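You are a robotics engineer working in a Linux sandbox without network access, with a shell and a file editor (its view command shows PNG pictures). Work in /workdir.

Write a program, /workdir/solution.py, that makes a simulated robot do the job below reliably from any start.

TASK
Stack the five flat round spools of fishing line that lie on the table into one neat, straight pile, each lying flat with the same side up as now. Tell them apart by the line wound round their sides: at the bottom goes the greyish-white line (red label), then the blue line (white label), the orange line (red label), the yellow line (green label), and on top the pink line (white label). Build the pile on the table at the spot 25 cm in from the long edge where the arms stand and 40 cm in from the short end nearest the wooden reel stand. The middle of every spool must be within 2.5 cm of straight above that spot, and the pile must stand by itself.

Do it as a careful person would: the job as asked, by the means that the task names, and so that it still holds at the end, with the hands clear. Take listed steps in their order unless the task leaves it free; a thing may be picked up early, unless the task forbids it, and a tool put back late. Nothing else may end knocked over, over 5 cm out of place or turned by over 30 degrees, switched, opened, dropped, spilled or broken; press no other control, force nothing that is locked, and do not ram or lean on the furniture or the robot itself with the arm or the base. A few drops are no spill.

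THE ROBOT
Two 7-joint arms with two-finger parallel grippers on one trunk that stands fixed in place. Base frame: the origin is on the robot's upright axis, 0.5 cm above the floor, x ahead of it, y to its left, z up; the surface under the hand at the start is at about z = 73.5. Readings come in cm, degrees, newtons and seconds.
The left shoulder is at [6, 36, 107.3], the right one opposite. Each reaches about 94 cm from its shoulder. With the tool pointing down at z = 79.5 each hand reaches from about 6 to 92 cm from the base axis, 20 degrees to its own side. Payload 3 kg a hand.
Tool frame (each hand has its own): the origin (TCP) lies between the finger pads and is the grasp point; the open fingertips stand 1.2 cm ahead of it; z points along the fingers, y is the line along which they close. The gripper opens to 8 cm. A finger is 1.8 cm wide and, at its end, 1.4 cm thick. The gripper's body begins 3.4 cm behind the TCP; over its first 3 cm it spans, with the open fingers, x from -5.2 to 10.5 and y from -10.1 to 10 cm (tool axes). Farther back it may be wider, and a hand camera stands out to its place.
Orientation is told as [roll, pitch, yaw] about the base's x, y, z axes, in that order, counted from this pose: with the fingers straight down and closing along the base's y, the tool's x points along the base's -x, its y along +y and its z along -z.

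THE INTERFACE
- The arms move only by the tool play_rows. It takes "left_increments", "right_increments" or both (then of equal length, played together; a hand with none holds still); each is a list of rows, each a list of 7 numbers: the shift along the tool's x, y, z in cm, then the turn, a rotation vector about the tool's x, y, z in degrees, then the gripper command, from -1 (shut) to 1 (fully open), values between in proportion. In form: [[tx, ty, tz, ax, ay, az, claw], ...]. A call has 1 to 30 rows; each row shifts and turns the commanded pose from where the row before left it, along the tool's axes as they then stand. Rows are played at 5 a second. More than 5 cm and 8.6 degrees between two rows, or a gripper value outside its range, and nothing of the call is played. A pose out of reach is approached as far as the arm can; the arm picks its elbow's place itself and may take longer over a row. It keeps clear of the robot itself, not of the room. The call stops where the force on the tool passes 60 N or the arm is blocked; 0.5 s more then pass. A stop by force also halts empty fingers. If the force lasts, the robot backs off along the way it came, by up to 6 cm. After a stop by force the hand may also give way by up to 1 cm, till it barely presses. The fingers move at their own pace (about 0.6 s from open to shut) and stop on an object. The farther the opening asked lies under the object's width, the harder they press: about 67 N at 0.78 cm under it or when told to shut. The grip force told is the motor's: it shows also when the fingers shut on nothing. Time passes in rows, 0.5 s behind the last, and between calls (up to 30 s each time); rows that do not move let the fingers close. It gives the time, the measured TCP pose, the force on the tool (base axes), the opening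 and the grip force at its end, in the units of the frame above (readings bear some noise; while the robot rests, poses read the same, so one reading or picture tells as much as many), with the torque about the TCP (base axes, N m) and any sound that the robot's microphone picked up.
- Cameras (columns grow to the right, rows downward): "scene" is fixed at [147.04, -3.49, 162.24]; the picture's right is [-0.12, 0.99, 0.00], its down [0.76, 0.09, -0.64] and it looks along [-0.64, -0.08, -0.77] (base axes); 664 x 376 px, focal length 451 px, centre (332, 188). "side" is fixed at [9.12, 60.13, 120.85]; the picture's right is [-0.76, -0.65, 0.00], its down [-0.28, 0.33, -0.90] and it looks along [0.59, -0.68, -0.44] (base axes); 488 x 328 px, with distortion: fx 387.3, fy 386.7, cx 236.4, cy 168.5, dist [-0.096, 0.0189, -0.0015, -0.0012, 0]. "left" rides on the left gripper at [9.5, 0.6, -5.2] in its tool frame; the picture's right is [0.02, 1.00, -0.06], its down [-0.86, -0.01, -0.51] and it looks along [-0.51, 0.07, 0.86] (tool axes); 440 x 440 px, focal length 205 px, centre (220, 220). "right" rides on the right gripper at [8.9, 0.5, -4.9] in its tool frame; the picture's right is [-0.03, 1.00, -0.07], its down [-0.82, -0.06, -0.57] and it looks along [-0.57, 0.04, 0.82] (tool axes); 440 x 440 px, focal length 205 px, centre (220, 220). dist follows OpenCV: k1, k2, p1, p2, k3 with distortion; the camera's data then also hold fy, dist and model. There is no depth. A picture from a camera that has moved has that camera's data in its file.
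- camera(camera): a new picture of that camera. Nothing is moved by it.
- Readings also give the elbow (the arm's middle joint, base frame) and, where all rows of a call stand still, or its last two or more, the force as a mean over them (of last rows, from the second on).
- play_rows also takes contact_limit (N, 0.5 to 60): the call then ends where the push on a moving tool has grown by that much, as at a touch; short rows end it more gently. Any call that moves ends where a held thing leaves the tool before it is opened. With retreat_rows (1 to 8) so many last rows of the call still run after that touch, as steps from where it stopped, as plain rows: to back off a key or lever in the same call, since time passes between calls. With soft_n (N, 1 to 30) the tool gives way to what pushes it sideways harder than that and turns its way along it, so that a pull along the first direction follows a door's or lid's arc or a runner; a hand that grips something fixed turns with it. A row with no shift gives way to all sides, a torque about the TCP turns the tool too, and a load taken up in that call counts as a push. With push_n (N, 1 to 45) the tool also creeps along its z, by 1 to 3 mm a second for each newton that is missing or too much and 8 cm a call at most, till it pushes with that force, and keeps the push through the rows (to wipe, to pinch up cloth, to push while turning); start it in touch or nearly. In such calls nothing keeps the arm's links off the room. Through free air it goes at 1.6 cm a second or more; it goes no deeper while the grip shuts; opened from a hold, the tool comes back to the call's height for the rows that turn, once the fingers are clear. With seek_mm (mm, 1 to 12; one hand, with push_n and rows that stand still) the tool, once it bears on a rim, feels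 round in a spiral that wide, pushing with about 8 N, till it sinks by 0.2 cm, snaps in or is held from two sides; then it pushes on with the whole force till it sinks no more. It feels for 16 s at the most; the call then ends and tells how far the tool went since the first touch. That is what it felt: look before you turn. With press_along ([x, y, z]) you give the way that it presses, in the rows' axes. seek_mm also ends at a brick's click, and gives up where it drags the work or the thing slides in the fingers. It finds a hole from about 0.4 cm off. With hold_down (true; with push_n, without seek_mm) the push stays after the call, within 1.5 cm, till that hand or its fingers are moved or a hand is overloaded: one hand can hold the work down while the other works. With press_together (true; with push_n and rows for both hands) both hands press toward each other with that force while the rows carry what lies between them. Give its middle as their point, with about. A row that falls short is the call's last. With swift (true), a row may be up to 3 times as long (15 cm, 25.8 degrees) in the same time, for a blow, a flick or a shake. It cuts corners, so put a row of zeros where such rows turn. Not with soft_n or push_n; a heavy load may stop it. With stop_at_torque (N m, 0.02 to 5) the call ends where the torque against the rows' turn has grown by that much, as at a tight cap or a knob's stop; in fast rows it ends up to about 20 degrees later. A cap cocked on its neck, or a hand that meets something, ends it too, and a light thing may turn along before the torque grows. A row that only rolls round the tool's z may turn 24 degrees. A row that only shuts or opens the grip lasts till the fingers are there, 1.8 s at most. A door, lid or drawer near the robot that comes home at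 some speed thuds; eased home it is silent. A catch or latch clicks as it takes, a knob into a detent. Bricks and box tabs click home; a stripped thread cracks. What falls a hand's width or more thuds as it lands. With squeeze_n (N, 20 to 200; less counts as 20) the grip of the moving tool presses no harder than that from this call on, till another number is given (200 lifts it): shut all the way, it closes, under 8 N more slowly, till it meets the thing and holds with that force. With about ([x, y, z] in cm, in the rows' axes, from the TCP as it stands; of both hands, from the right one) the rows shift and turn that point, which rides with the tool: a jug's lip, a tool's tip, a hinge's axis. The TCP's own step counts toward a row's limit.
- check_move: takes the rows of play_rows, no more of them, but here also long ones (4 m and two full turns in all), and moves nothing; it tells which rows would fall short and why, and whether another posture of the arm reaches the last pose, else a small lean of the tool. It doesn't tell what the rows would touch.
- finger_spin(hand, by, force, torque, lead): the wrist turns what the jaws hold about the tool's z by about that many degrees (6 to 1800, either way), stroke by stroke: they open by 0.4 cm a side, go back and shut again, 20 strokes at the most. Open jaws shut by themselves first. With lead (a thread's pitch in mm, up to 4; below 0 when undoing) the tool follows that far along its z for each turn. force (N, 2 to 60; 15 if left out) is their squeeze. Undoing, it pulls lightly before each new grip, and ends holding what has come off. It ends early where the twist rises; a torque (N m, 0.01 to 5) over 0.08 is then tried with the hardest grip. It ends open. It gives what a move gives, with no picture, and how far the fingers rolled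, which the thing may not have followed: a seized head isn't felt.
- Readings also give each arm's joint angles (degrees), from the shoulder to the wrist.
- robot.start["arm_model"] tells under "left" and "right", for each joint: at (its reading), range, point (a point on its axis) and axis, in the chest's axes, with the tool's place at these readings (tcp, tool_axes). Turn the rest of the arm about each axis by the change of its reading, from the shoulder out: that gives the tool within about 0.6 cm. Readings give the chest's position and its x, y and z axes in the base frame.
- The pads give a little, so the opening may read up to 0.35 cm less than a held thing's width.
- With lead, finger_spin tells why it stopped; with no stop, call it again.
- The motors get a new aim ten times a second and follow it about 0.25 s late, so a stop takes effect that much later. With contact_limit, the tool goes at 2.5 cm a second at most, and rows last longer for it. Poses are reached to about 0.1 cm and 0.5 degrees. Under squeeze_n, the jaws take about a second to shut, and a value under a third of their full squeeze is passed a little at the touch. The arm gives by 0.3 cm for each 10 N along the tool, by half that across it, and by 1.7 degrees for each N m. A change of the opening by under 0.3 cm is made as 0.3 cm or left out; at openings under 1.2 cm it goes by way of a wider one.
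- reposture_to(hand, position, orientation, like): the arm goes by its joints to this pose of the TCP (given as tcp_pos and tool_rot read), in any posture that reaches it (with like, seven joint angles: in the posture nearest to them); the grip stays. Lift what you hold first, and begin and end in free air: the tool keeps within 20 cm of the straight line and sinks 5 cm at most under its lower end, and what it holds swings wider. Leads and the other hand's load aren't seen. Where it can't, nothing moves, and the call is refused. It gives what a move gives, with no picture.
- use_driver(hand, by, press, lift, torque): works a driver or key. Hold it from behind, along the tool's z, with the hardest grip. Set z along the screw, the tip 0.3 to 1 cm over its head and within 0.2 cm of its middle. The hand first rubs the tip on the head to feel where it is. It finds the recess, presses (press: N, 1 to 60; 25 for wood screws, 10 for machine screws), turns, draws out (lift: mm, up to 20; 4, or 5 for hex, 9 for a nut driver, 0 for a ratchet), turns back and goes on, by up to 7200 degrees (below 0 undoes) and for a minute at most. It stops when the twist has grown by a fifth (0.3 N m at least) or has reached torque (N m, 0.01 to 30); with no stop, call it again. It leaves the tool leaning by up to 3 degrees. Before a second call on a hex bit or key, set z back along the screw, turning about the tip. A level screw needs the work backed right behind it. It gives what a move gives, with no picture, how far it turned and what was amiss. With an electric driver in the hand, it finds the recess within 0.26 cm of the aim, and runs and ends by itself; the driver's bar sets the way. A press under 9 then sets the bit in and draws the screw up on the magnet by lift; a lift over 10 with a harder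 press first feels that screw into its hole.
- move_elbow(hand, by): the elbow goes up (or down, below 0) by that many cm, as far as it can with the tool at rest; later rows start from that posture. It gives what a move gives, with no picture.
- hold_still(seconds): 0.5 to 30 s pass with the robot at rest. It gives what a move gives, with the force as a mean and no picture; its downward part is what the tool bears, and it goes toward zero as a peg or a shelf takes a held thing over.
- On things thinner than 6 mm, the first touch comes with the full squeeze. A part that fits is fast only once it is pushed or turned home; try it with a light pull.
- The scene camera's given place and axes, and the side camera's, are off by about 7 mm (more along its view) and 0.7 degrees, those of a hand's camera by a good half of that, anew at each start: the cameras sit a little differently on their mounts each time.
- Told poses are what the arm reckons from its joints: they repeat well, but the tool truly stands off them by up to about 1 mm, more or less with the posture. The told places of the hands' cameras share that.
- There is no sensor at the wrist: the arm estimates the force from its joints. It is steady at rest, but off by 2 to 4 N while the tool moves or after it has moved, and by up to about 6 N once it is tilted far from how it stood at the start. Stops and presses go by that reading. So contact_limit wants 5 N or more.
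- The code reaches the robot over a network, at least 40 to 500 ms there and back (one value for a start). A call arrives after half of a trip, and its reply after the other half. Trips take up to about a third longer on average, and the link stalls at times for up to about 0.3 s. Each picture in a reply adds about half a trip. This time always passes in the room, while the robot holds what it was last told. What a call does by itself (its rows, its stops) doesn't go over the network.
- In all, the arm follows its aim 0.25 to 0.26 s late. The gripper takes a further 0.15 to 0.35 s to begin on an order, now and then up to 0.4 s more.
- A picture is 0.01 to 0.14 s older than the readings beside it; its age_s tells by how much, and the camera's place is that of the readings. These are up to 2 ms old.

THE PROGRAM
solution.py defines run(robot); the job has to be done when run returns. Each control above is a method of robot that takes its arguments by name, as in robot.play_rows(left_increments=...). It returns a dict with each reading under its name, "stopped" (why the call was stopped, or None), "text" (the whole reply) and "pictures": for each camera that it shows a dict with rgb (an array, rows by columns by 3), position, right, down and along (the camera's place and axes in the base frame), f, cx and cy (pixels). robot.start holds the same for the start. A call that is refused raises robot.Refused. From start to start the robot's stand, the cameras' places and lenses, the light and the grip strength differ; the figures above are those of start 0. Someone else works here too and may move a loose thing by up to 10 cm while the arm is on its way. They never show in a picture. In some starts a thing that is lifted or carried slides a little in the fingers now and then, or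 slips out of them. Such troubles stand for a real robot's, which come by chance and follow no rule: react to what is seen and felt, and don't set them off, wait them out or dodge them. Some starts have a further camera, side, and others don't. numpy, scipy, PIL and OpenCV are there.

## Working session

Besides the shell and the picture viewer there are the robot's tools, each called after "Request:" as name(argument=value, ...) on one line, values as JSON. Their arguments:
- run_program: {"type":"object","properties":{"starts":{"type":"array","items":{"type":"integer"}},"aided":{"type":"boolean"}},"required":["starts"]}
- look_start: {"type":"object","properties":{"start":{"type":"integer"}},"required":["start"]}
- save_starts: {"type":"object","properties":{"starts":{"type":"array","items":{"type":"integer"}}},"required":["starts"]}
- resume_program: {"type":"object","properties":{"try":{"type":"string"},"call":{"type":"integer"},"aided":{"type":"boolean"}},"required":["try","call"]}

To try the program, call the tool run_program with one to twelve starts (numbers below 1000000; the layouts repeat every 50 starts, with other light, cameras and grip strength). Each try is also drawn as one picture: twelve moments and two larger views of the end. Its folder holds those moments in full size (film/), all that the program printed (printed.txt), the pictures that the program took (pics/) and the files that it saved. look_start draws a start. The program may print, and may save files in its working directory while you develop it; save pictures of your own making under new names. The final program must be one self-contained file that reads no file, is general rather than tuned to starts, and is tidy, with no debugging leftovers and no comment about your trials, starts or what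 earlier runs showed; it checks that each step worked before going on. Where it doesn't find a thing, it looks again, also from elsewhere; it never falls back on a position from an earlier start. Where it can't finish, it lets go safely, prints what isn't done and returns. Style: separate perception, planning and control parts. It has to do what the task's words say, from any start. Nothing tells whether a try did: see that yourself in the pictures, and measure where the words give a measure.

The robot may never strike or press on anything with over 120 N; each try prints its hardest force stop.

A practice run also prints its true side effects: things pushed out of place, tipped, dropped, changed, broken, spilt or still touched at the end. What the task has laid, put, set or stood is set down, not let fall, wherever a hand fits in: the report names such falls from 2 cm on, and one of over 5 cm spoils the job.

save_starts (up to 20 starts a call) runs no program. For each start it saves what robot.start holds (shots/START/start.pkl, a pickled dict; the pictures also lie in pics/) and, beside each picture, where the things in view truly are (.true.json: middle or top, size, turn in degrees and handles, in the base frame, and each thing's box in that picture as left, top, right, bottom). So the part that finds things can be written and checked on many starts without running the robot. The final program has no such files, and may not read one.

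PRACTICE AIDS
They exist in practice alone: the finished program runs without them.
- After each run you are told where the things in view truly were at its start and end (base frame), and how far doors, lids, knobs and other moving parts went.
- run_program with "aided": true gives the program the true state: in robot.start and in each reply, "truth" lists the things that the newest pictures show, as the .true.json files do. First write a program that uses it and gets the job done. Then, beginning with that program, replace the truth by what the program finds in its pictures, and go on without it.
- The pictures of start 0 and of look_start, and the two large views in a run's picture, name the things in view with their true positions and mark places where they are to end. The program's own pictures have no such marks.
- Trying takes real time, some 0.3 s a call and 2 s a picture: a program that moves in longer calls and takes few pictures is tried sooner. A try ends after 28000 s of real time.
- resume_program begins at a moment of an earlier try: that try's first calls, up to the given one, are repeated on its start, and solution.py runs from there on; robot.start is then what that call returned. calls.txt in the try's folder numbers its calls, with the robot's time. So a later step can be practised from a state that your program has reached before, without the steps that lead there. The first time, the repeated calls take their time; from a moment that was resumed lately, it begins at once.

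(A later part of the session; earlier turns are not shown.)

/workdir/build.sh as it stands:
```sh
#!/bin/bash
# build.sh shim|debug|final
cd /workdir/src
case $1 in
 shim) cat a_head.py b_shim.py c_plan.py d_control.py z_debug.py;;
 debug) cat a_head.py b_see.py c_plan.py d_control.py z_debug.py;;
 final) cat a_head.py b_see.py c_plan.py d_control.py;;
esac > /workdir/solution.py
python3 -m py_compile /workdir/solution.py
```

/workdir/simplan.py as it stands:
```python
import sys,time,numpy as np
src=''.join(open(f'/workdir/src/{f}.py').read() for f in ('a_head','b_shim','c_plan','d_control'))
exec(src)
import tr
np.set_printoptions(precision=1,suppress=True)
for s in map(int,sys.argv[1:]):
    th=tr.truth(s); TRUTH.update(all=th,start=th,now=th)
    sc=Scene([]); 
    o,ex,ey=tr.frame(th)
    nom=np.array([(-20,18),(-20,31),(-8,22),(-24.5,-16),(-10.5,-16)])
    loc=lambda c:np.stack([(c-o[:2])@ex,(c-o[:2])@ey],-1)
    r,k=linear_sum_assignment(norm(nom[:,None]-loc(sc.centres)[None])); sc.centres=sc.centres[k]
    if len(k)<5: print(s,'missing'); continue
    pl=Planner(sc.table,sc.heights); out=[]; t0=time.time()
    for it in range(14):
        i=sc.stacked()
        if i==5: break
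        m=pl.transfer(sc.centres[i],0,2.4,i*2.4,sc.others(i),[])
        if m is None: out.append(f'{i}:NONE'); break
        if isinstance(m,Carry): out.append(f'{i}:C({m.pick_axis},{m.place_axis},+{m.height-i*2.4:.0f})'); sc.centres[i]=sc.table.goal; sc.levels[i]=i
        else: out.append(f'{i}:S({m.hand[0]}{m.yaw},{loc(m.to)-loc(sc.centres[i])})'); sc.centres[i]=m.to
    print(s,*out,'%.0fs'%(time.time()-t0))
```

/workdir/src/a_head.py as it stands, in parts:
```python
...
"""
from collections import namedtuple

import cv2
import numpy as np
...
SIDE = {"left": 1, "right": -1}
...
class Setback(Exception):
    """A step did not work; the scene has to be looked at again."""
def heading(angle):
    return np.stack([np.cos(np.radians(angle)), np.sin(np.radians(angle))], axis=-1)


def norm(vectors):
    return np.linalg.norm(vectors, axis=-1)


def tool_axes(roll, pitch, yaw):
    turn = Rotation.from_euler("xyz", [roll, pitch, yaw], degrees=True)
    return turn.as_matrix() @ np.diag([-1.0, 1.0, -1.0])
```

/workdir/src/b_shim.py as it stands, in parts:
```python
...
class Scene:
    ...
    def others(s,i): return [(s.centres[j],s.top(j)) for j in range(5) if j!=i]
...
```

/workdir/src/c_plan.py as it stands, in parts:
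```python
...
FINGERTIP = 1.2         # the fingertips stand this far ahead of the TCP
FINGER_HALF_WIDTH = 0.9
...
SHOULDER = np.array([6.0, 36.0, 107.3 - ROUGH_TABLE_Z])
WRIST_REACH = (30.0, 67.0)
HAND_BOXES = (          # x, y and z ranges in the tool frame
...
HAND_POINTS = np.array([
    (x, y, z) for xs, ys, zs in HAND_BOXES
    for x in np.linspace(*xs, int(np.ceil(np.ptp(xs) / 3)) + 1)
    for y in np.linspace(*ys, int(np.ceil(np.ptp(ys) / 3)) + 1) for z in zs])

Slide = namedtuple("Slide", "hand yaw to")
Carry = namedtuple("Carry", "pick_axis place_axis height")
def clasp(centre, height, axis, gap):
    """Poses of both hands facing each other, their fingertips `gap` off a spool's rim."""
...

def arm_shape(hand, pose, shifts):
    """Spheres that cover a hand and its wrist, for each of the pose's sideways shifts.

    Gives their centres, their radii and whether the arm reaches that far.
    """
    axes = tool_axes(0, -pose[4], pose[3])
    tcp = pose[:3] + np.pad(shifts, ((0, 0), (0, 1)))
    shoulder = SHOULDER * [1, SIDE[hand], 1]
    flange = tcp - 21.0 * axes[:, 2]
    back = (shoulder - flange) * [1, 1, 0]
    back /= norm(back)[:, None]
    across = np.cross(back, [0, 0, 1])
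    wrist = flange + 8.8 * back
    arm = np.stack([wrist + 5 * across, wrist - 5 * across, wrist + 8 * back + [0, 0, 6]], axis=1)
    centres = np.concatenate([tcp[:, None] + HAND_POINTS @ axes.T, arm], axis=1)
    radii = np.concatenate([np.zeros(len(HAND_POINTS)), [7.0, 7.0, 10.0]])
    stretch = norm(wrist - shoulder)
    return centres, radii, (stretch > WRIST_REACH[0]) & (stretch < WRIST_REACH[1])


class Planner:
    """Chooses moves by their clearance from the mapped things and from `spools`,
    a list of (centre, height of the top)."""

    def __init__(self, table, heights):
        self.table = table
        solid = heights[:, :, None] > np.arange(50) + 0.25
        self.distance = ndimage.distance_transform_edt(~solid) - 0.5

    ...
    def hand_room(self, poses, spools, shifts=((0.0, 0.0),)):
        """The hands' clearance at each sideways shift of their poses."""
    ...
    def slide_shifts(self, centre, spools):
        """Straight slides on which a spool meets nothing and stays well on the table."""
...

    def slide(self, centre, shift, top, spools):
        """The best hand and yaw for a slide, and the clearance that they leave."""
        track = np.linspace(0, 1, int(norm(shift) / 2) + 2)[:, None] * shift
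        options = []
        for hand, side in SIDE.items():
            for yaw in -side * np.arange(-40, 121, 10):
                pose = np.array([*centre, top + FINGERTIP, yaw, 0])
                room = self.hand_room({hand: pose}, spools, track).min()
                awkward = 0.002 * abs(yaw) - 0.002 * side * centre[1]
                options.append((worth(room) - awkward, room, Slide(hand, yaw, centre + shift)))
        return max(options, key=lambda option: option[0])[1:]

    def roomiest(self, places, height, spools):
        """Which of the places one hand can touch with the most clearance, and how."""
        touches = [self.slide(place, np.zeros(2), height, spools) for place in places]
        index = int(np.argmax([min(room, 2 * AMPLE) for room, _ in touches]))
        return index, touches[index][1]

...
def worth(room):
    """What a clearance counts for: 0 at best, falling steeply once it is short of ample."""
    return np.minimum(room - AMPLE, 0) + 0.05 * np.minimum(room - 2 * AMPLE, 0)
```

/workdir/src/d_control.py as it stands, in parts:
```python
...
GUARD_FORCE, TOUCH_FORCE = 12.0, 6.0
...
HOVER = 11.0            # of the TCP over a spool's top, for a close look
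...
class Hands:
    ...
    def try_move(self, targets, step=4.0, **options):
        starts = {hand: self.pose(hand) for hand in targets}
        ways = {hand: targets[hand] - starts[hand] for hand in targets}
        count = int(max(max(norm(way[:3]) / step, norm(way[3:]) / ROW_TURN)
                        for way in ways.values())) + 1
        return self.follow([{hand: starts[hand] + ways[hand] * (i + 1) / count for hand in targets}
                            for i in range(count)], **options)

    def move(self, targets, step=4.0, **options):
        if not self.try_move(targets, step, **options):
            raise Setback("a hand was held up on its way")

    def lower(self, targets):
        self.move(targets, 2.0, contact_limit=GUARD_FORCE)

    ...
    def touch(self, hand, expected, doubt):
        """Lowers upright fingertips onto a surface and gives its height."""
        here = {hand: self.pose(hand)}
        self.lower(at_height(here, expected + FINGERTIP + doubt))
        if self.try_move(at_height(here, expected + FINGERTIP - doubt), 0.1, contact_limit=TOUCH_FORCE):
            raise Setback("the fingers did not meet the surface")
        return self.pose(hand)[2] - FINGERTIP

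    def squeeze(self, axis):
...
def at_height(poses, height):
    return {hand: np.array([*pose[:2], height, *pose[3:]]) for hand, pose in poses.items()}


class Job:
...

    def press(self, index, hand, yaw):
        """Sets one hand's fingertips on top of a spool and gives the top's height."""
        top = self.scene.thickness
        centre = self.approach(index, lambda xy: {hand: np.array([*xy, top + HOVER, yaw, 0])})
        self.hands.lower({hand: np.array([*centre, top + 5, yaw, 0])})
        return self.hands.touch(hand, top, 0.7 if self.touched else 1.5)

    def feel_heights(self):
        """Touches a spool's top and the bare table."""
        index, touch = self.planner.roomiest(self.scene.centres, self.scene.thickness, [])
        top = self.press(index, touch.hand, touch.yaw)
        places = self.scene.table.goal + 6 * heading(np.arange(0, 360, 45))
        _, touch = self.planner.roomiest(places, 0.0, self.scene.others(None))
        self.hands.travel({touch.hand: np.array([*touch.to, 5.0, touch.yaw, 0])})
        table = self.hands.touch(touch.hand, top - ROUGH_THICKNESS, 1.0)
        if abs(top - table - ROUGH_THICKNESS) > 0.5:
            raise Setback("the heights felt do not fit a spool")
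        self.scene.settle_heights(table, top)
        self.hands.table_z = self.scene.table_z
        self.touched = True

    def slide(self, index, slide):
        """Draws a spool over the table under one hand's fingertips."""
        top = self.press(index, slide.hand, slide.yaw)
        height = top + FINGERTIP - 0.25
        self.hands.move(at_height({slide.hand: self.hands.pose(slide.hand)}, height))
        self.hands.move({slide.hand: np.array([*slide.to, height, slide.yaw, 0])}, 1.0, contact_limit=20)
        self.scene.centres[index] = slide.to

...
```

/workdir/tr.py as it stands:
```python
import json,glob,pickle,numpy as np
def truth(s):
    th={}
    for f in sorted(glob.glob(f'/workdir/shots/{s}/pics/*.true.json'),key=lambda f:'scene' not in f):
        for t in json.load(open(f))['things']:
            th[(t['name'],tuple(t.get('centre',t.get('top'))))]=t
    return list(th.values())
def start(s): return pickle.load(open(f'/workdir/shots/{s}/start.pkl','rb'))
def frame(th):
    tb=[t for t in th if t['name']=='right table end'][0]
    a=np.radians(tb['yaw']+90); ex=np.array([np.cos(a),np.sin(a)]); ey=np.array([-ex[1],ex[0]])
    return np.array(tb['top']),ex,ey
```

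```bash
cd /workdir && cat >> simplan.py <<'E'
    if m is None:
        c=sc.centres[i]; sp=sc.others(i)
        print('   at',c,loc(c),'goal',sc.table.goal,'shifts',len(pl.slide_shifts(c,sp)),[(t['name'],loc(np.array(t['centre'][:2]))) for t in th if 'bottle' in t['name'] or 'oil can' in t['name']])
        for hand,side in SIDE.items():
            print('   ',hand,np.array([pl.hand_room({hand:np.array([*c,3.6,yaw,0])},sp)[0] for yaw in -side*np.arange(-80,181,20)]))
        print('    pick ',np.array([pl.hand_room(clasp(c,2,a,1.2),sp)[0] for a in range(-70,71,10)]))
        print('    place',np.array([pl.hand_room(clasp(sc.table.goal,2+2.4*i,a,1.2),sp)[0] for a in range(-70,71,10)]))
E
(python3 simplan.py 3 9 12 13 24 > /tmp/p1.txt &  python3 simplan.py 27 39 40 46 > /tmp/p2.txt; wait); cat /tmp/p1.txt /tmp/p2.txt
```

```text
3 0:S(l0,[-2.5 -8.7]) 0:C(20,-10,+2) 1:NONE 2s
   at [60.5 18.7] [-21.4  30.9] goal [ 64.9 -10.6] shifts 267 [('water bottle', array([-32.8,  41. ])), ('penetrating oil can', array([ 5.4, 14.3]))]
    left [-4.3 -4.3 -4.3 -4.3 -4.3 -4.3 -4.3 -4.3 -4.3 -4.3 -4.3 -4.3 -4.3 -4.3]
    right [-inf -inf -inf -inf -inf -inf -inf -inf -inf -inf -inf -inf -inf -inf]
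    pick  [-3.4 -3.5 -3.5 -3.5 -3.5 -5.1 -6.3 -6.  -5.9 -5.6 -inf -inf -inf -inf
 -inf]
    place [-inf -inf -inf -inf  2.3  2.3  2.3  2.3  2.3  2.3  2.3  2.3  2.3  2.3
  2.3]
9 0:S(l0,[-6.  -0.3]) 0:C(10,-10,+2) 1:S(l0,[-6.7  3.4]) 1:C(20,-10,+2) 2:S(l0,[-17.4   8.9]) 2:C(20,-10,+2) 3:NONE 7s
   at [ 57.3 -25.8] [-24.5 -14.8] goal [67.6 -9.5] shifts 169 [('water bottle', array([-28.6, -31.3])), ('penetrating oil can', array([-6.2, 44.6]))]
    left [-inf -inf -inf -inf -inf -inf -inf -inf -inf -inf -inf -inf -inf -inf]
    right [-0.7 -0.7 -0.7 -0.7 -0.7 -0.7 -0.7 -0.7 -0.7 -0.7 -0.7 -0.7 -0.7 -0.7]
    pick  [-inf -inf -inf -inf -inf -inf -5.6 -6.5 -6.5 -6.5 -6.5 -6.  -4.5 -2.8
 -1. ]
    place [-inf -inf -inf -inf -inf  2.3  2.3  2.3  2.3  2.3  2.3  2.3  2.3  2.3
  2.3]
12 0:S(l0,[-8.3 -3.5]) 0:C(20,10,+2) 1:NONE 2s
   at [51.2 33.1] [-20.7  30.5] goal [60.4  5.6] shifts 283 [('water bottle', array([-31. ,  46.2])), ('penetrating oil can', array([-1.4, 42.2]))]
    left [-0.4 -0.4 -0.4 -0.4 -0.4 -0.4 -0.4 -0.4 -0.4 -0.4 -0.4 -0.4 -0.4 -0.4]
    right [-inf -inf -inf -inf -inf -inf -inf -inf -inf -inf -inf -inf -inf -inf]
    pick  [ 0.7 -0.5 -1.2 -1.9 -3.  -4.5 -5.8 -6.5 -6.5 -inf -inf -inf -inf -inf
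 -inf]
    place [2.3 2.3 2.3 2.3 2.3 2.3 2.3 2.3 2.3 2.3 2.3 2.3 2.3 2.2 2.2]
13 0:S(l0,[-9.8 -6.9]) 0:C(0,-10,+2) 1:NONE 2s
   at [63.6 19.5] [-20.5  31.7] goal [ 66.5 -10.6] shifts 250 [('water bottle', array([-31.5,  44.9])), ('penetrating oil can', array([ 2.5, 44.7]))]
    left [-1.7 -1.7 -1.7 -1.7 -1.7 -1.7 -1.7 -1.7 -1.7 -1.7 -1.7 -1.7 -1.7 -1.7]
    right [-inf -inf -inf -inf -inf -inf -inf -inf -inf -inf -inf -inf -inf -inf]
    pick  [-1.2 -1.9 -2.8 -3.3 -3.4 -4.5 -5.2 -5.8 -5.9 -inf -inf -inf -inf -inf
 -inf]
    place [-inf -inf -inf -inf -inf  2.3  2.3  2.3  2.3  2.3  2.3  2.3  2.3  2.3
  2.3]
24 0:S(l0,[-10.5  -5.8]) 0:C(10,0,+2) 1:C(10,0,+2) 2:S(l0,[-11.3   9.8]) 2:C(20,0,+2) 3:NONE 5s
   at [ 52.5 -23.5] [-24.7 -15.4] goal [61.9 -6. ] shifts 181 [('penetrating oil can', array([-32.9, -28.9])), ('water bottle', array([ 9.6, 28.9]))]
    left [-inf -inf -inf -inf -inf -inf -inf -inf -inf -inf -inf -inf -inf -inf]
    right [ 1.   1.   1.   1.   1.   1.  -0.3 -0.5 -0.5  1.   1.   1.   1.   1. ]
    pick  [-inf -inf -inf -0.8 -1.  -1.3 -1.5 -1.5 -1.5 -1.5 -1.4 -1.1 -0.3  0.8
  0.9]
    place [-inf  2.3  2.3  2.3  2.3  2.3  2.3  2.3  2.3  2.3  2.3  2.3  2.3  2.3
  2.3]
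27 0:S(l0,[-10.7  -5.4]) 0:C(0,-10,+2) 1:S(l0,[-9.2 -9.9]) 1:C(0,-10,+2) 2:NONE 5s
   at [76.8  5.8] [-7.8 22.7] goal [ 67.2 -13.9] shifts 607 [('water bottle', array([-30.1,  54.6])), ('penetrating oil can', array([-13.9, -31.9]))]
    left [-inf -inf -inf -inf -inf -inf -inf -inf -inf -inf -inf -inf -inf -inf]
    right [-inf -inf -inf -inf -inf -inf -inf -inf -inf -inf -inf -inf -inf -inf]
    pick  [-inf -inf -inf -inf -inf -inf -inf -inf -inf -inf -inf -inf -inf -inf
 -inf]
    place [-inf -inf -inf -inf -inf -inf  2.3  2.3  2.3  2.3  2.3  2.3  2.3  2.3
  2.3]
39 0:S(l0,[-9.6 -7.2]) 0:C(0,-10,+4) 1:C(10,-10,+2) 2:NONE 5s
   at [78.3  4.1] [-6.8 21.5] goal [ 67.8 -14.3] shifts 563 [('penetrating oil can', array([ 8.6, 39.4]))]
    left [-inf -inf -inf -inf -inf -inf -inf -inf -inf -inf -inf -inf -inf -inf]
    right [-inf -inf -inf -inf -inf -inf -inf -inf -inf -inf -inf -inf -inf -inf]
    pick  [-inf -inf -inf -inf -inf -inf -inf -inf -inf -inf -inf -inf -inf -inf
 -inf]
    place [-inf -inf -inf -inf -inf -inf  2.3  2.3  2.3  2.3  2.3  2.3  2.3  2.3
  2.3]
40 0:C(40,0,+2) 1:S(l0,[-7.5 -0.5]) 1:C(20,0,+2) 2:NONE 4s
   at [78.3 10.1] [-7.  21.8] goal [69.  -9.1] shifts 558 [('penetrating oil can', array([-5.2, 43.7]))]
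    left [-inf -inf -inf -inf -inf -inf -inf -inf -inf -inf -inf -inf -inf -inf]
    right [-inf -inf -inf -inf -inf -inf -inf -inf -inf -inf -inf -inf -inf -inf]
    pick  [-inf -inf -inf -inf -inf -inf -inf -inf -inf -inf -inf -inf -inf -inf
 -inf]
    place [-inf -inf -inf -inf -inf  2.3  2.3  2.3  2.3  2.3  2.3  2.3  2.3 -inf
 -inf]
46 0:S(l0,[-7.7 -9.2]) 0:C(10,0,+2) 1:NONE 4s
   at [64.3 28.1] [-19.3  30.1] goal [68.6  0. ] shifts 339 [('penetrating oil can', array([-35.2,  42.5]))]
    left [0.9 0.9 0.9 0.9 0.9 0.9 0.9 0.9 0.9 0.9 0.9 0.9 0.9 0.9]
    right [-inf -inf -inf -inf -inf -inf -inf -inf -inf -inf -inf -inf -inf -inf]
    pick  [-inf -inf -inf -inf -inf -inf -inf -inf -inf -inf -inf -inf -inf -inf
 -inf]
    place [-inf -inf -inf  2.3  2.3  2.3  2.3  2.3  2.3  2.3  2.3  2.3 -inf -inf
 -inf]
```

```bash
cd /workdir && python3 - <<'E'
import tr,numpy as np
np.set_printoptions(precision=2,suppress=True)
m=tr.start(0)['arm_model']
print(m['left'].keys() if isinstance(m['left'],dict) else type(m['left']))
print(m['left'])
E
cat runs/011_start*/log.txt | cut -c1-220 | tail -22
```

```text
dict_keys(['at', 'range', 'point', 'axis', 'slides', 'tcp', 'tool_axes'])
{'at': [12.09, 3.39, 6.24, 119.73, -0.43, 56.89, 18.57], 'range': [[-164.0, 164.0], [-99.0, 99.0], [-164.0, 164.0], [6.0, 174.0], [-164.0, 164.0], [-33.0, 179.0], [-209.0, 119.0]], 'point': [[6.0, 36.0, 0.0], [6.0, 36.0, 0.0], [7.83, 35.61, 31.54], [15.64, 33.02, 31.06], [50.43, 21.4, 17.0], [50.43, 21.4, 17.0], [58.77, 18.6, 6.3]], 'axis': [[0.0, 0.0, -1.0], [0.2094, 0.9778, 0.0], [-0.0578, 0.0124, -0.9983], [0.3143, 0.9493, -0.0064], [-0.7941, 0.2667, 0.5461], [0.3182, 0.948, -0.0001], [-0.0001, 0.0002, 1.0]], 'slides': [False, False, False, False, False, False, False], 'tcp': [58.77, 18.6, -3.7], 'tool_axes':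 [[-1.0, -0.0003, -0.0001], [-0.0003, 1.0, -0.0002], [0.0001, -0.0002, -1.0]]}
drag 3 0.15 [-0.9, -1.6, 4.6] [-0.3, -1.9, 4.1] [ 0.1 10.   0. ]
drag 4 0.4 [-1.5, -1.4, 10.8] [2.4, 0.0, 8.3] [-9.9  0.1  0. ]
drag 3 0.15 [-0.3, 0.1, 1.4] [1.2, -1.7, 3.5] [-0.1  9.9  0. ]
drag 4 0.4 [-1.0, 0.3, 8.4] [3.8, 0.3, 7.4] [-9.8  0.   0. ]
[55, -5] -16 0 (array([0.2, 0.1]), None) [1.2, 1.6, 2.0] [28.0, 27.5, 129.8] [26.0, -29.9, 132.41]
   check {'stopped': None, 'text': 'every row is in reach', 'every row is in reach': ''}
[55, -5] -16 15 (array([0.1, 0.1]), None) [1.3, -0.7, 2.7] [26.58, 26.1, 130.61] [27.2, -30.7, 131.61]
[55, -5] -16 30 (array([0.1, 0.1]), None) [0.0, -1.6, 1.3] [24.6, 23.78, 131.2] [28.27, -30.6, 130.59]
[55, -5] -16 45 (array([0.1, 0.1]), None) [1.1, 1.3, 0.7] [22.6, 21.4, 131.31] [29.5, -30.59, 129.39]
   check {'stopped': None, 'text': 'every row is in reach', 'every row is in reach': ''}
[55, -5] -16 60 (array([0.1, 0. ]), None) [-1.0, -0.1, 1.2] [19.91, 18.42, 131.0] [30.5, -30.18, 128.11]
[55, -5] -16 0 (array([0.1, 0.1]), None) [-1.0, -1.1, -0.3] [28.29, 27.99, 129.7] [26.0, -30.21, 132.4]
[55, -5] -12 0 (array([0.1, 0.2]), None) [0.1, -0.6, 0.7] [28.72, 28.19, 129.5] [25.6, -28.81, 132.38]
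[55, -5] -12 20 (array([0.1, 0.1]), None) [0.0, -0.8, 1.1] [26.58, 26.09, 130.59] [27.09, -29.7, 131.4]
   check {'stopped': None, 'text': 'every row is in reach', 'every row is in reach': ''}
[55, -5] -9 0 (array([0.1, 0.1]), None) [-1.4, -1.7, 2.2] [29.0, 28.38, 129.31] [25.19, -28.0, 132.5]
drag 3 0.15 [0.1, -0.5, 2.6] [0.0, -2.8, 4.9] [0.1 9.9 0. ]
drag 4 0.4 [-1.8, -2.9, 7.3] [1.9, 1.4, 5.6] [-9.8  0.   0. ]
```

```bash
cd /workdir && python3 - <<'E'
p='/workdir/src/c_plan.py'
s=open(p).read()
a=s.index('def arm_shape'); b=s.index('class Planner')
s=s[:a]+'''def fingers_on(centre, height, yaw, lean):
    """The pose that brings a hand's fingertips down to that height."""
    return np.array([*centre, height + tip_drop(lean), yaw, lean])


def tip_drop(lean):
    return heading(abs(lean)) @ [FINGERTIP, FINGER_HALF_WIDTH]


def arm_shape(hand, pose, shifts):
    """Spheres that cover a hand and its wrist, for each of the pose's sideways shifts.

    Gives their centres, their radii and whether the arm reaches that far.
    """
    axes = tool_axes(0, -pose[4], pose[3])
    tcp = pose[:3] + np.pad(shifts, ((0, 0), (0, 1)))
    shoulder = SHOULDER * [1, SIDE[hand], 1]
    head = tcp - HAND_LENGTH * axes[:, 2]
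    elbow = 0.6 * shoulder + 0.4 * head + [0, 0, 20]
    back = unit((elbow - head) @ axes[:, :2] @ axes[:, :2].T)
    inward = SIDE[hand] * np.cross(axes[:, 2], back)
    wrist = head + WRIST_OFFSET * back
    arm = np.stack([wrist + 7 * inward, wrist + 2 * inward, wrist - 3 * inward,
                    wrist + 3 * inward + 10 * unit(elbow - wrist)], axis=1)
    centres = np.concatenate([tcp[:, None] + HAND_POINTS @ axes.T, arm], axis=1)
    radii = np.concatenate([np.zeros(len(HAND_POINTS)), [6.5, 6.5, 6.5, 9.0]])
    stretch = norm(wrist - shoulder)
    return centres, radii, (stretch > WRIST_REACH[0]) & (stretch < WRIST_REACH[1])


'''+s[b:]
s=s.replace('WRIST_REACH = (30.0, 67.0)','HAND_LENGTH, WRIST_OFFSET, WRIST_REACH = 20.7, 8.8, (30.0, 69.5)')
s=s.replace('"hand yaw to"','"hand yaw lean to"')
s=s.replace('''            for yaw in -side * np.arange(-40, 121, 10):
                pose = np.array([*centre, top + FINGERTIP, yaw, 0])
                room = self.hand_room({hand: pose}, spools, track).min()
                awkward = 0.002 * abs(yaw) - 0.002 * side * centre[1]
                options.append((worth(room) - awkward, room, Slide(hand, yaw, centre + shift)))
''','''            for yaw, lean in product(-side * np.arange(-60, 121, 20), leans):
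                room = self.hand_room({hand: fingers_on(centre, top, yaw, lean)}, spools, track).min()
                awkward = 0.002 * (abs(yaw) + 4 * abs(lean) - side * centre[1])
                options.append((worth(room) - awkward, room, Slide(hand, yaw, lean, centre + shift)))
''')
s=s.replace('''    def slide(self, centre, shift, top, spools):
        """The best hand and yaw for a slide, and the clearance that they leave."""
        track = np.linspace(0, 1, int(norm(shift) / 2) + 2)''','''    def slide(self, centre, shift, top, spools, leans=(0, 15, -15, -30)):
        """The best hand and posture for a slide, and the clearance that they leave."""
        track = np.linspace(0, 1, int(norm(shift) / 3) + 2)''')
s=s.replace("self.slide(place, np.zeros(2), height, spools) for","self.slide(place, np.zeros(2), height, spools, [0]) for")
open(p,'w').write(s)
p='/workdir/src/a_head.py'
s=open(p).read()
s=s.replace("from collections import namedtuple\n","from collections import namedtuple\nfrom itertools import product\n")
s=s.replace('''def tool_axes(''','''def unit(vectors):
    return vectors / norm(vectors)[..., None]


def tool_axes(''')
open(p,'w').write(s)
p='/workdir/src/d_control.py'
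s=open(p).read()
s=s.replace('''        """Lowers upright fingertips onto a surface and gives its height."""
        here = {hand: self.pose(hand)}
        self.lower(at_height(here, expected + FINGERTIP + doubt))
        if self.try_move(at_height(here, expected + FINGERTIP - doubt), 0.1, contact_limit=TOUCH_FORCE):
            raise Setback("the fingers did not meet the surface")
        return self.pose(hand)[2] - FINGERTIP
''','''        """Lowers the fingertips onto a surface and gives its height."""
        here = {hand: self.pose(hand)}
        drop = tip_drop(here[hand][4])
        self.lower(at_height(here, expected + drop + doubt))
        if self.try_move(at_height(here, expected + drop - doubt), 0.1, contact_limit=TOUCH_FORCE):
            raise Setback("the fingers did not meet the surface")
        return self.pose(hand)[2] - drop
''')
s=s.replace('''    def press(self, index, hand, yaw):''','''    def press(self, index, hand, yaw, lean):''')
s=s.replace("{hand: np.array([*xy, top + HOVER, yaw, 0])}","{hand: fingers_on(xy, top + HOVER, yaw, lean)}")
s=s.replace("{hand: np.array([*centre, top + 5, yaw, 0])}","{hand: fingers_on(centre, top + 4, yaw, lean)}")
s=s.replace("self.press(index, touch.hand, touch.yaw)","self.press(index, touch.hand, touch.yaw, touch.lean)")
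s=s.replace("np.array([*touch.to, 5.0, touch.yaw, 0])","fingers_on(touch.to, 4.0, touch.yaw, touch.lean)")
s=s.replace('''        top = self.press(index, slide.hand, slide.yaw)
        height = top + FINGERTIP - 0.25
        self.hands.move(at_height({slide.hand: self.hands.pose(slide.hand)}, height))
        self.hands.move({slide.hand: np.array([*slide.to, height, slide.yaw, 0])}, 1.0, contact_limit=20)
''','''        top = self.press(index, slide.hand, slide.yaw, slide.lean)
        end = fingers_on(slide.to, top - 0.2, slide.yaw, slide.lean)
        self.hands.move(at_height({slide.hand: self.hands.pose(slide.hand)}, end[2]))
        self.hands.move({slide.hand: end}, 1.0, contact_limit=20)
''')
open(p,'w').write(s)
E
sed -i 's/{m.hand\[0\]}{m.yaw},/{m.hand[0]}{m.yaw}\/{m.lean},/' simplan.py
(python3 simplan.py 3 9 12 13 24 10 > /tmp/p1.txt &  python3 simplan.py 27 39 40 46 26 > /tmp/p2.txt; wait); cat /tmp/p1.txt /tmp/p2.txt; ./build.sh shim
```

```text
3 0:S(r0/0,[-9.7 -9.4]) 0:C(-20,-10,+2) 1:S(r120/0,[-10.5 -21.6]) 1:C(10,-10,+2) 2:S(l-20/0,[-22.4 -15.1]) 2:C(-20,-10,+2) 3:C(0,-10,+2) 4:S(r60/0,[-22.4   2.4]) 4:C(10,-10,+2) 5s
9 0:S(l0/0,[-6.  -0.3]) 0:C(10,-10,+2) 1:C(20,-10,+2) 2:S(l0/0,[-17.4   8.9]) 2:C(20,-10,+2) 3:S(r20/-30,[-7.  16.6]) 3:C(0,-10,+2) 4:S(r60/-15,[-20.4  15.3]) 4:C(0,-10,+2) 6s
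12 0:C(60,10,+2) 1:S(l-20/-15,[ -5.3 -17.2]) 1:C(20,10,+2) 2:S(l-40/0,[-24.9 -10.5]) 2:C(-10,0,+2) 3:C(10,10,+2) 4:S(r-20/0,[-12.1 -11.3]) 4:C(-20,0,+2) 7s
13 0:S(l0/0,[-12.2  -5.7]) 0:C(0,-10,+2) 1:S(l-20/-30,[-11.2 -16. ]) 1:C(10,-10,+2) 2:S(l-60/0,[-21.8 -10.1]) 2:C(-10,-10,+2) 3:C(0,-10,+2) 4:S(r0/0,[-18.8  -5. ]) 4:C(-10,-10,+2) 6s
24 0:S(l0/0,[-10.5  -5.8]) 0:C(10,0,+2) 1:C(10,0,+2) 2:C(20,0,+2) 3:S(r0/-15,[-7.3 21.3]) 3:C(-10,-10,+2) 4:S(r-20/-15,[-7.9 -4.4]) 4:C(20,0,+2) 4s
10 0:S(l0/0,[-6.   0.3]) 0:C(20,10,+2) 1:S(l0/0,[-9.4 -4.8]) 1:C(30,10,+2) 2:S(l0/0,[-23.4   5.4]) 2:C(30,10,+2) 3:S(l40/0,[-5.7 18.6]) 3:C(0,0,+2) 4:S(r80/-15,[-22.6  14.7]) 4:C(0,0,+2) 8s
27 0:S(l0/0,[-10.7  -5.4]) 0:C(0,-10,+2) 1:S(l0/0,[-9.2 -9.9]) 1:C(0,-10,+2) 2:C(0,-10,+2) 3:S(r0/0,[-7.3  1.7]) 3:C(-20,-10,+2) 4:S(r80/-30,[-21.    1.1]) 4:C(-20,-10,+2) 8s
39 0:S(l0/0,[-9.6 -7.2]) 0:C(0,-10,+2) 1:C(10,-10,+2) 2:S(l0/15,[-3.   0.2]) 2:C(10,-10,+2) 3:C(0,-10,+2) 4:S(r0/0,[-20.8  -2.6]) 4:C(-20,-10,+2) 7s
40 0:C(40,0,+2) 1:C(10,0,+2) 2:S(l0/0,[-17.5   8.5]) 2:C(20,0,+2) 3:C(0,0,+2) 4:S(r0/0,[-21.8  -5.4]) 4:C(-20,-10,+2) 5s
46 0:S(l0/0,[ -8.7 -10.3]) 0:C(10,0,+2) 1:S(l0/-15,[ -7.2 -19.7]) 1:C(10,0,+2) 2:S(l0/0,[-7.5  0. ]) 2:C(-30,0,+2) 3:C(10,0,+2) 4:S(r-20/0,[-16.9  -9.8]) 4:C(-30,0,+2) 8s
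26 0:S(l0/0,[-7.2 -1.9]) 0:C(20,0,+2) 1:C(-10,0,+2) 2:S(l0/0,[-19.    8.9]) 2:C(20,10,+2) 3:S(l0/0,[-7.6 16.3]) 3:C(10,10,+2) 4:S(r40/-15,[-20.9  14.6]) 4:C(0,0,+2) 7s
```

```bash
cd /workdir && sed -i 's/np.cross(axes\[:, 2\], back)/np.cross(back, axes[:, 2])/' src/c_plan.py && (python3 simplan.py 3 9 12 > /tmp/p1.txt &  python3 simplan.py 13 24 46 > /tmp/p2.txt; wait); cat /tmp/p1.txt /tmp/p2.txt; ./build.sh shim
```

```text
3 0:S(l0/0,[-9.9 -6.7]) 0:C(0,-10,+2) 1:S(l0/-30,[ -5.4 -18.7]) 1:C(0,-10,+2) 2:S(l-40/0,[-23.3 -10.4]) 2:C(-10,-10,+2) 3:C(0,-10,+2) 4:S(r60/0,[-22.4   2.4]) 4:C(10,-10,+2) 6s
9 0:S(l0/0,[-6.  -0.3]) 0:C(10,-10,+2) 1:C(20,-10,+2) 2:S(l0/0,[-17.4   8.9]) 2:C(20,-10,+2) 3:S(r20/-15,[-7.  16.6]) 3:C(0,-10,+2) 4:S(r60/0,[-20.4  15.3]) 4:C(0,-10,+2) 7s
12 0:C(60,10,+2) 1:S(l0/-15,[ -6.8 -13.4]) 1:C(20,10,+2) 2:S(l-40/0,[-23.4  -5.4]) 2:C(-10,0,+2) 3:C(10,10,+2) 4:S(r-20/0,[-13.2 -12.3]) 4:C(-20,0,+2) 7s
13 0:S(l0/0,[-12.2  -5.7]) 0:C(0,-10,+2) 1:S(l-20/-15,[ -4.7 -17.4]) 1:C(0,-10,+2) 2:S(l0/0,[-7.5 -0.7]) 2:C(-30,-10,+2) 3:C(0,-10,+2) 4:S(r0/0,[-18.8  -5. ]) 4:C(-10,-10,+2) 6s
24 0:S(l0/0,[-10.5  -5.8]) 0:C(10,0,+2) 1:C(10,0,+2) 2:C(20,0,+2) 3:S(r0/-15,[-7.3 21.3]) 3:C(-10,-10,+2) 4:S(r60/0,[-21.9  13.1]) 4:S(r0/0,[-0.9  5.9]) 4:C(0,0,+2) 5s
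46 0:S(l0/0,[-10.3  -8.7]) 0:C(10,0,+2) 1:S(l0/-15,[ -9.8 -16.9]) 1:C(10,0,+2) 2:S(l0/0,[-10.3   1.8]) 2:C(-20,0,+2) 3:C(10,0,+2) 4:S(r-20/0,[-18.2 -10.5]) 4:C(-30,0,+2) 9s
```

Request:
run_program(starts=[0,3], aided=true)

```text
start 0: the program ran to its end; ended at 472 s after 182 calls; force stops 0; side effects: none; picture: runs/012_start0/film.png
truly, at the start (base frame, cm): mono line spool middle [62.6, 11.9, 74.7], turned -97.0 degrees; right table end top [82.6, -7.9, 73.5], turned -93.0 degrees; mono line spool middle [64.8, 24.5, 74.7], turned -87.0 degrees; mono line spool middle [76.8, 14.9, 74.7], turned -99.0 degrees; braid line spool middle [57.2, -22.8, 74.7], turned -105.0 degrees; mono line spool middle [71.3, -22.5, 74.7], turned -109.0 degrees; tackle box latch middle [79.1, -27.5, 76.6], turned to -0.0 degrees (shut 0.0, open 80.0); small sinker middle [83.1, -20.0, 74.6], turned 0.0 degrees; lid middle [94.0, 19.4, 88.1], turned -51.0 degrees; big sinker middle [83.0, -7.3, 74.4], turned -95.0 degrees; big sinker middle [82.2, -3.3, 74.4], turned -89.0 degrees; small sinker middle [86.7, -20.3, 74.6], turned -7.0 degrees; tackle box lid middle [88.0, -28.4, 77.8], turned to -0.0 degrees (shut 0.0, open 115.0); fishing float middle [82.1, -37.7, 75.4], turned -96.0 degrees; penetrating oil can middle [94.0, 19.4, 81.2], turned -51.0 degrees; take-up spool middle [78.4, 49.6, 81.9], turned -23.0 degrees
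truly, at the end (base frame, cm): mono line spool middle [67.8, -5.1, 74.7], turned -147.0 degrees; right table end top [82.6, -7.9, 73.5], turned -93.0 degrees; mono line spool middle [67.8, -4.9, 77.1], turned -107.0 degrees; mono line spool middle [67.7, -4.9, 79.5], turned -115.0 degrees; braid line spool middle [67.5, -4.8, 81.9], turned -105.0 degrees; mono line spool middle [67.8, -5.1, 84.3], turned -109.0 degrees; tackle box latch middle [79.1, -27.5, 76.6], turned to -0.0 degrees (shut 0.0, open 80.0)
truly, parts that move: tackle box latch turns from 0 (shut) to 80 (open) degrees: -0 at the start, -0 to -0 on the way, -0 at the end; tackle box lid turns from 0 (shut) to 115 (open) degrees: -0 at the start, -0 to -0 on the way, -0 at the end; motor shaft turns from 0 (shut) to 360 (open) degrees: -0 at the start, -0 to -0 on the way, -0 at the end; line guide slides from -50 (shut) to 36 (open) mm: 0 at the start, 0 to 0 on the way, 0 at the end; reset button slides from 0 (shut) to 3 (open) mm: -0 at the start, -0 to -0 on the way, -0 at the end; spool axle turns from 0 (shut) to 360 (open) degrees: 0 at the start, 0 to 0 on the way, 0 at the end; speed dial turns from 0 (shut) to 240 (open) degrees: 0 at the start, 0 to 0 on the way, 0 at the end; counter wheel turns from 0 (shut) to 360 (open) degrees: -0 at the start, -0 to -0 on the way, -0 at the end
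Looking again: the blue spool was not between the hands
Looking again: a hand was held up on its way
All five spools are stacked on the spot.

start 3: the program ran to its end; ended at 454 s after 183 calls; force stops 0; side effects: none; picture: runs/012_start3/film.png
truly, at the start (base frame, cm): mono line spool middle [60.6, 4.4, 75.3], turned -103.0 degrees; right table end top [79.7, -13.6, 74.1], turned -94.0 degrees; mono line spool middle [60.5, 18.7, 75.3], turned -77.0 degrees; mono line spool middle [72.7, 9.6, 75.3], turned -109.0 degrees; braid line spool middle [53.5, -27.1, 75.3], turned -105.0 degrees; mono line spool middle [69.3, -28.0, 75.3], turned -95.0 degrees; lid middle [49.8, 29.6, 95.1], turned -2.0 degrees; water bottle middle [49.8, 29.6, 84.8], turned -2.0 degrees; take-up spool middle [76.2, 44.0, 82.5], turned -24.0 degrees; lid middle [86.1, 0.3, 89.1], turned -168.0 degrees; line guide middle [85.3, 46.7, 84.3], slid to 0.0 (shut -5.0, open 3.6); tackle box latch middle [78.1, -33.0, 77.2], turned to -0.0 degrees (shut 0.0, open 80.0); penetrating oil can middle [86.1, 0.3, 82.0], turned -168.0 degrees; small sinker middle [81.6, -25.5, 75.2], turned 3.0 degrees; shoe lock screw middle [93.2, 37.8, 77.9], turned to 0.0 degrees (shut 0.0, open 180.0); big sinker middle [80.1, -13.1, 75.0], turned -98.0 degrees
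truly, at the end (base frame, cm): mono line spool middle [64.9, -10.5, 75.3], turned -114.0 degrees; right table end top [79.7, -13.6, 74.1], turned -94.0 degrees; mono line spool middle [64.8, -10.4, 77.7], turned -86.0 degrees; mono line spool middle [64.8, -10.5, 80.1], turned -109.0 degrees; braid line spool middle [64.8, -10.5, 82.5], turned -115.0 degrees; mono line spool middle [64.9, -10.6, 84.9], turned -115.0 degrees; lid middle [49.8, 29.6, 95.1], turned -2.0 degrees; water bottle middle [49.8, 29.6, 84.8], turned -2.0 degrees; lid middle [86.1, 0.3, 89.1], turned -168.0 degrees; tackle box latch middle [78.1, -33.0, 77.2], turned to -0.0 degrees (shut 0.0, open 80.0)
truly, parts that move: line guide slides from -50 (shut) to 36 (open) mm: 0 at the start, 0 to 0 on the way, 0 at the end; tackle box latch turns from 0 (shut) to 80 (open) degrees: -0 at the start, -0 to -0 on the way, -0 at the end; shoe lock screw turns from 0 (shut) to 180 (open) degrees: 0 at the start, 0 to 0 on the way, 0 at the end; tackle box lid turns from 0 (shut) to 115 (open) degrees: -0 at the start, -0 to -0 on the way, -0 at the end; spool axle turns from 0 (shut) to 360 (open) degrees: 0 at the start, 0 to 0 on the way, 0 at the end; counter wheel turns from 0 (shut) to 360 (open) degrees: -0 at the start, -0 to -0 on the way, -0 at the end; motor shaft turns from 0 (shut) to 360 (open) degrees: -0 at the start, -0 to -0 on the way, -0 at the end; counter shoe slides from 0 (shut) to 40 (open) mm: 0 at the start, 0 to 0 on the way, 0 at the end
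Looking again: the pink spool was held up on its way
All five spools are stacked on the spot.
```

```bash
cd /workdir && grep -v '^      #' runs/012_start0/log.txt | cut -c1-170 | head -40; grep -B12 -A1 SETBACK runs/012_start0/log.txt | cut -c1-260; grep -B8 -A1 SETBACK runs/012_start3/log.txt | cut -c1-300; grep -h 'sound\|heard' runs/012*/log.txt | head
```

```text
> survey 0.0
   __init__ -> ('goal', array([67.73, -5.12]), 'z', 73.5, [[62.6, 11.9], [64.8, 24.5], [76.8, 14.9], [57.2, -22.8], [71.3, -22.5]]) cpu 0.0
> feel_heights
   update -> (True, [[62.6, 11.9], [64.8, 24.5], [76.8, 14.9], [57.2, -22.8], [71.3, -22.5]], array([0, 0, 0, 0, 0]), 'pic', 13) cpu 0.0
   close_look -> (np.float64(0.0), array([62.6, 11.9]), 'pic', 13) cpu 0.0
   touch -> 75.93 cpu 0.0
   touch -> 73.52 cpu 0.0
   settle_heights -> (np.float64(73.52), np.float64(2.4099999999999966)) cpu 0.0
> review
   update -> (True, [[62.6, 11.9], [64.8, 24.5], [76.8, 14.9], [57.2, -22.8], [71.3, -22.5]], array([0, 0, 0, 0, 0]), 'pic', 15) cpu 0.0
   transfer -> Carry(pick_axis=np.int64(50), place_axis=np.int64(0), height=np.float64(1.8)) cpu 0.2
> carry 0 Carry(pick_axis=np.int64(50), place_axis=np.int64(0), height=np.float64(1.8))
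   update -> (True, [[62.6, 11.9], [64.8, 24.5], [76.8, 14.9], [57.2, -22.8], [71.3, -22.5]], array([0, 0, 0, 0, 0]), 'pic', 17) cpu 0.0
   close_look -> (np.float64(0.0), array([62.6, 11.9]), 'pic', 17) cpu 0.0
> review
   update -> (True, [[67.8, -5.1], [64.8, 24.5], [76.8, 14.9], [57.2, -22.8], [71.3, -22.5]], array([0, 0, 0, 0, 0]), 'pic', 19) cpu 0.0
   transfer -> Carry(pick_axis=np.int64(0), place_axis=np.int64(0), height=np.float64(4.209999999999996)) cpu 0.4
> carry 1 Carry(pick_axis=np.int64(0), place_axis=np.int64(0), height=np.float64(4.209999999999996))
   update -> (True, [[67.8, -5.1], [64.8, 24.5], [76.8, 14.9], [57.2, -22.8], [71.3, -22.5]], array([0, 0, 0, 0, 0]), 'pic', 21) cpu 0.0
   close_look -> (np.float64(0.0), array([64.8, 24.5]), 'pic', 21) cpu 0.0
  SETBACK in carry the blue spool was not between the hands
> review
   update -> (True, [[67.8, -5.1], [74.4, 25.7], [76.8, 14.9], [57.2, -22.8], [71.3, -22.5]], array([0, 0, 0, 0, 0]), 'pic', 23) cpu 0.0
   transfer -> Slide(hand='left', yaw=np.int64(-60), lean=0, to=array([64.01, 19.7 ])) cpu 2.5
> slide 1 Slide(hand='left', yaw=np.int64(-60), lean=0, to=array([64.01, 19.7 ]))
   update -> (True, [[67.8, -5.1], [74.4, 25.7], [76.8, 14.9], [57.2, -22.8], [71.3, -22.5]], array([0, 0, 0, 0, 0]), 'pic', 24) cpu 0.0
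   close_look -> (np.float64(0.0), array([74.4, 25.7]), 'pic', 24) cpu 0.0
   touch -> 75.95 cpu 0.0
> review
   update -> (True, [[67.8, -5.1], [63.9, 19.9], [76.8, 14.9], [57.2, -22.8], [71.3, -22.5]], array([0, 0, 0, 0, 0]), 'pic', 26) cpu 0.0
   transfer -> Carry(pick_axis=np.int64(20), place_axis=np.int64(0), height=np.float64(4.209999999999996)) cpu 0.4
> carry 1 Carry(pick_axis=np.int64(20), place_axis=np.int64(0), height=np.float64(4.209999999999996))
   update -> (True, [[67.8, -5.1], [63.9, 19.9], [76.8, 14.9], [57.2, -22.8], [71.3, -22.5]], array([0, 0, 0, 0, 0]), 'pic', 28) cpu 0.0
   close_look -> (np.float64(0.0), array([63.9, 19.9]), 'pic', 28) cpu 0.0
> review
   update -> (True, [[67.8, -5.1], [67.8, -4.9], [76.8, 14.9], [57.2, -22.8], [71.3, -22.5]], array([0, 1, 0, 0, 0]), 'pic', 30) cpu 0.0
   transfer -> Slide(hand='left', yaw=np.int64(0), lean=0, to=array([59.91, 24.65])) cpu 1.7
> slide 2 Slide(hand='left', yaw=np.int64(0), lean=0, to=array([59.91, 24.65]))
   update -> (True, [[67.8, -5.1], [67.8, -4.9], [76.8, 14.9], [57.2, -22.8], [71.3, -22.5]], array([0, 1, 0, 0, 0]), 'pic', 31) cpu 0.0
   close_look -> (np.float64(0.0), array([76.8, 14.9]), 'pic', 31) cpu 0.0
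      #53 t132 l [64.97, 30.83, 86.93] [0.2, -12.9, -90.2] F[1.4, 3.8, 1.3] r [64.75, 18.25, 86.85] [0.5, -12.9, 90.0] F[-0.7, 0.5, 2.5] 12.0 
   update -> (True, [[67.8, -5.1], [64.8, 24.5], [76.8, 14.9], [57.2, -22.8], [71.3, -22.5]], array([0, 0, 0, 0, 0]), 'pic', 21) cpu 0.0
   close_look -> (np.float64(0.0), array([64.8, 24.5]), 'pic', 21) cpu 0.0
      #56 t137 l [65.02, 30.86, 79.51] [0.2, -12.9, -90.2] F[-0.1, 0.9, 0.1] r [64.69, 18.21, 79.38] [0.5, -12.9, 90.0] F[-0.6, 0.2, 2.4] 12.0 
      #57 t139 l [65.0, 30.83, 75.48] [0.2, -12.9, -90.2] F[0.0, 1.8, 0.3] r [64.72, 18.23, 75.37] [0.5, -12.9, 90.0] F[-0.4, 0.9, 1.9] 12.0 
      #58 t141 l [64.99, 29.38, 75.47] [0.2, -12.9, -90.2] F[-1.4, -0.2, 1.1] r [64.67, 19.74, 75.4] [0.5, -12.9, 90.0] F[-0.1, 0.3, 1.5]  
      #59 t142 l [65.02, 29.28, 75.45] [0.2, -12.9, -90.2] F[-1.2, -0.3, 0.6] r [64.67, 19.85, 75.42] [0.5, -12.9, 90.0] F[-0.3, 0.0, 1.4]  
      #60 t144 l [65.02, 29.07, 75.47] [0.2, -12.9, -90.2] F[-1.1, 0.1, 0.4] r [64.62, 20.04, 75.37] [0.5, -12.9, 90.0] F[0.2, -0.6, 1.4]  
      #61 t145 l [65.02, 28.94, 75.45] [0.2, -12.9, -90.2] F[-1.2, 0.3, 0.3] r [64.65, 20.17, 75.45] [0.5, -12.9, 90.0] F[0.5, 0.4, 1.8]  
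      #62 t146 l [65.0, 28.82, 75.46] [0.2, -12.9, -90.2] F[-1.1, 0.4, 0.7] r [64.7, 20.31, 75.5] [0.5, -13.0, 90.0] F[0.8, 1.2, 1.5]  
      #63 t147 l [65.03, 28.6, 75.43] [0.2, -12.9, -90.2] F[-1.0, 1.1, 0.7] r [64.72, 20.47, 75.39] [0.5, -13.0, 89.9] F[-0.2, 0.2, 2.4]  
      #64 t149 l [64.94, 30.39, 75.47] [0.2, -12.9, -90.2] F[0.4, 3.5, -0.3] r [64.69, 18.7, 75.46] [0.4, -12.9, 90.0] F[0.0, 0.2, 1.9]  
  SETBACK in carry the blue spool was not between the hands
> review
--
      #150 t394 l [55.55, 13.02, 112.33] [-0.1, -0.2, 0.1] F[0.9, 0.6, 0.3] r [55.8, -23.18, 112.56] [0.0, 0.2, -0.3] F[0.2, 1.1, 0.8]  
   update -> (True, [[67.8, -5.1], [67.8, -4.9], [67.7, -4.9], [67.5, -4.8], [50.2, -30.8]], array([0, 1, 2, 3, 0]), 'pic', 44) cpu 0.0
   transfer -> Carry(pick_axis=np.int64(-30), place_axis=np.int64(-10), height=np.float64(11.439999999999987)) cpu 0.2
> carry 4 Carry(pick_axis=np.int64(-30), place_axis=np.int64(-10), height=np.float64(11.439999999999987))
      #153 t400 l [53.2, -25.19, 103.27] [0.0, -13.2, -120.2] F[2.6, -0.9, 0.9] r [47.06, -36.41, 103.57] [0.2, -13.0, 59.8] F[-0.7, 0.0, 1.8]  
      #154 t408 l [53.32, -25.29, 86.76] [0.1, -13.2, -120.1] F[-0.9, 0.6, 0.8] r [47.0, -36.33, 86.97] [0.2, -13.0, 59.8] F[0.8, 0.3, 2.9] 12.0 
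   update -> (True, [[67.8, -5.1], [67.8, -4.9], [67.7, -4.9], [67.5, -4.8], [50.2, -30.8]], array([0, 1, 2, 3, 0]), 'pic', 46) cpu 0.0
   close_look -> (np.float64(0.0), array([ 50.2, -30.8]), 'pic', 46) cpu 0.0
      #157 t413 l [53.31, -25.28, 79.3] [0.1, -13.2, -120.1] F[-0.1, 0.3, 1.5] r [46.9, -36.25, 79.58] [0.2, -13.0, 59.8] F[-0.6, 1.4, 3.0] 12.0 
      #158 t416 l [53.27, -25.29, 75.31] [0.1, -13.2, -120.1] F[1.6, 0.3, 0.2] r [46.93, -36.31, 75.59] [0.2, -13.0, 59.7] F[0.2, 1.0, 2.2] 12.0 
      #159 t417 l [52.92, -26.06, 75.37] [0.1, -13.2, -120.1] F[1.5, -0.2, 0.2] r [47.32, -35.54, 75.55] [0.2, -13.0, 59.8] F[-0.7, 0.0, 1.9]  STOP stopped in row 6 (left hand): the arm was blocked (arm near the other arm); the commanded pose is now the measur
      #160 t419 l [53.83, -24.52, 75.35] [0.1, -13.2, -120.1] F[1.3, 1.7, 1.1] r [46.44, -37.12, 75.53] [0.2, -13.0, 59.7] F[0.0, 0.4, 3.1]  
  SETBACK in carry a hand was held up on its way
> review
      #156 t395 l [45.85, -17.91, 79.82] [0.2, -13.2, -80.0] F[0.8, -0.3, -0.3] r [48.14, -30.47, 80.14] [0.0, -12.8, 99.8] F[-0.8, -0.2, 3.5] 12.0 
      #157 t398 l [45.85, -17.96, 75.86] [0.2, -13.2, -80.0] F[-0.6, -0.5, -0.4] r [48.11, -30.5, 76.07] [0.1, -12.8, 99.8] F[-1.2, 0.8, 2.9] 12.0 
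      #158 t400 l [46.12, -19.28, 75.86] [0.2, -13.1, -79.9] F[-0.4, 0.7, 0.7] r [47.9, -29.12, 76.12] [0.0, -12.8, 99.8] F[-0.7, -2.3, 0.7]  
      #159 t401 l [46.19, -19.3, 75.85] [0.2, -13.0, -79.9] F[-0.6, 5.9, 2.6] r [47.96, -29.12, 76.16] [0.0, -12.7, 99.7] F[-0.6, -6.8, 1.0]  
      #160 t402 l [46.17, -19.3, 75.85] [0.2, -12.9, -79.9] F[-1.1, 8.8, 2.9] r [47.92, -29.1, 76.21] [0.0, -12.6, 99.6] F[0.6, -9.5, 0.8]  
      #161 t403 l [46.2, -19.3, 75.85] [0.2, -12.8, -79.9] F[-2.4, 11.0, 3.9] r [47.91, -29.08, 76.16] [-0.1, -12.5, 99.5] F[1.9, -12.9, 1.7]  
      #162 t405 l [46.14, -19.32, 82.14] [0.1, -12.7, -79.7] F[-1.0, 8.2, -0.7] r [47.84, -28.9, 83.76] [-0.1, -13.0, 99.9] F[0.5, -9.4, 2.2]  
      #163 t407 l [45.79, -17.82, 82.37] [0.2, -13.2, -80.0] F[1.0, -0.4, 0.6] r [48.12, -30.42, 83.75] [-0.1, -13.2, 100.1] F[-1.5, 0.6, 1.3]  
  SETBACK in carry the pink spool was held up on its way
> review
```

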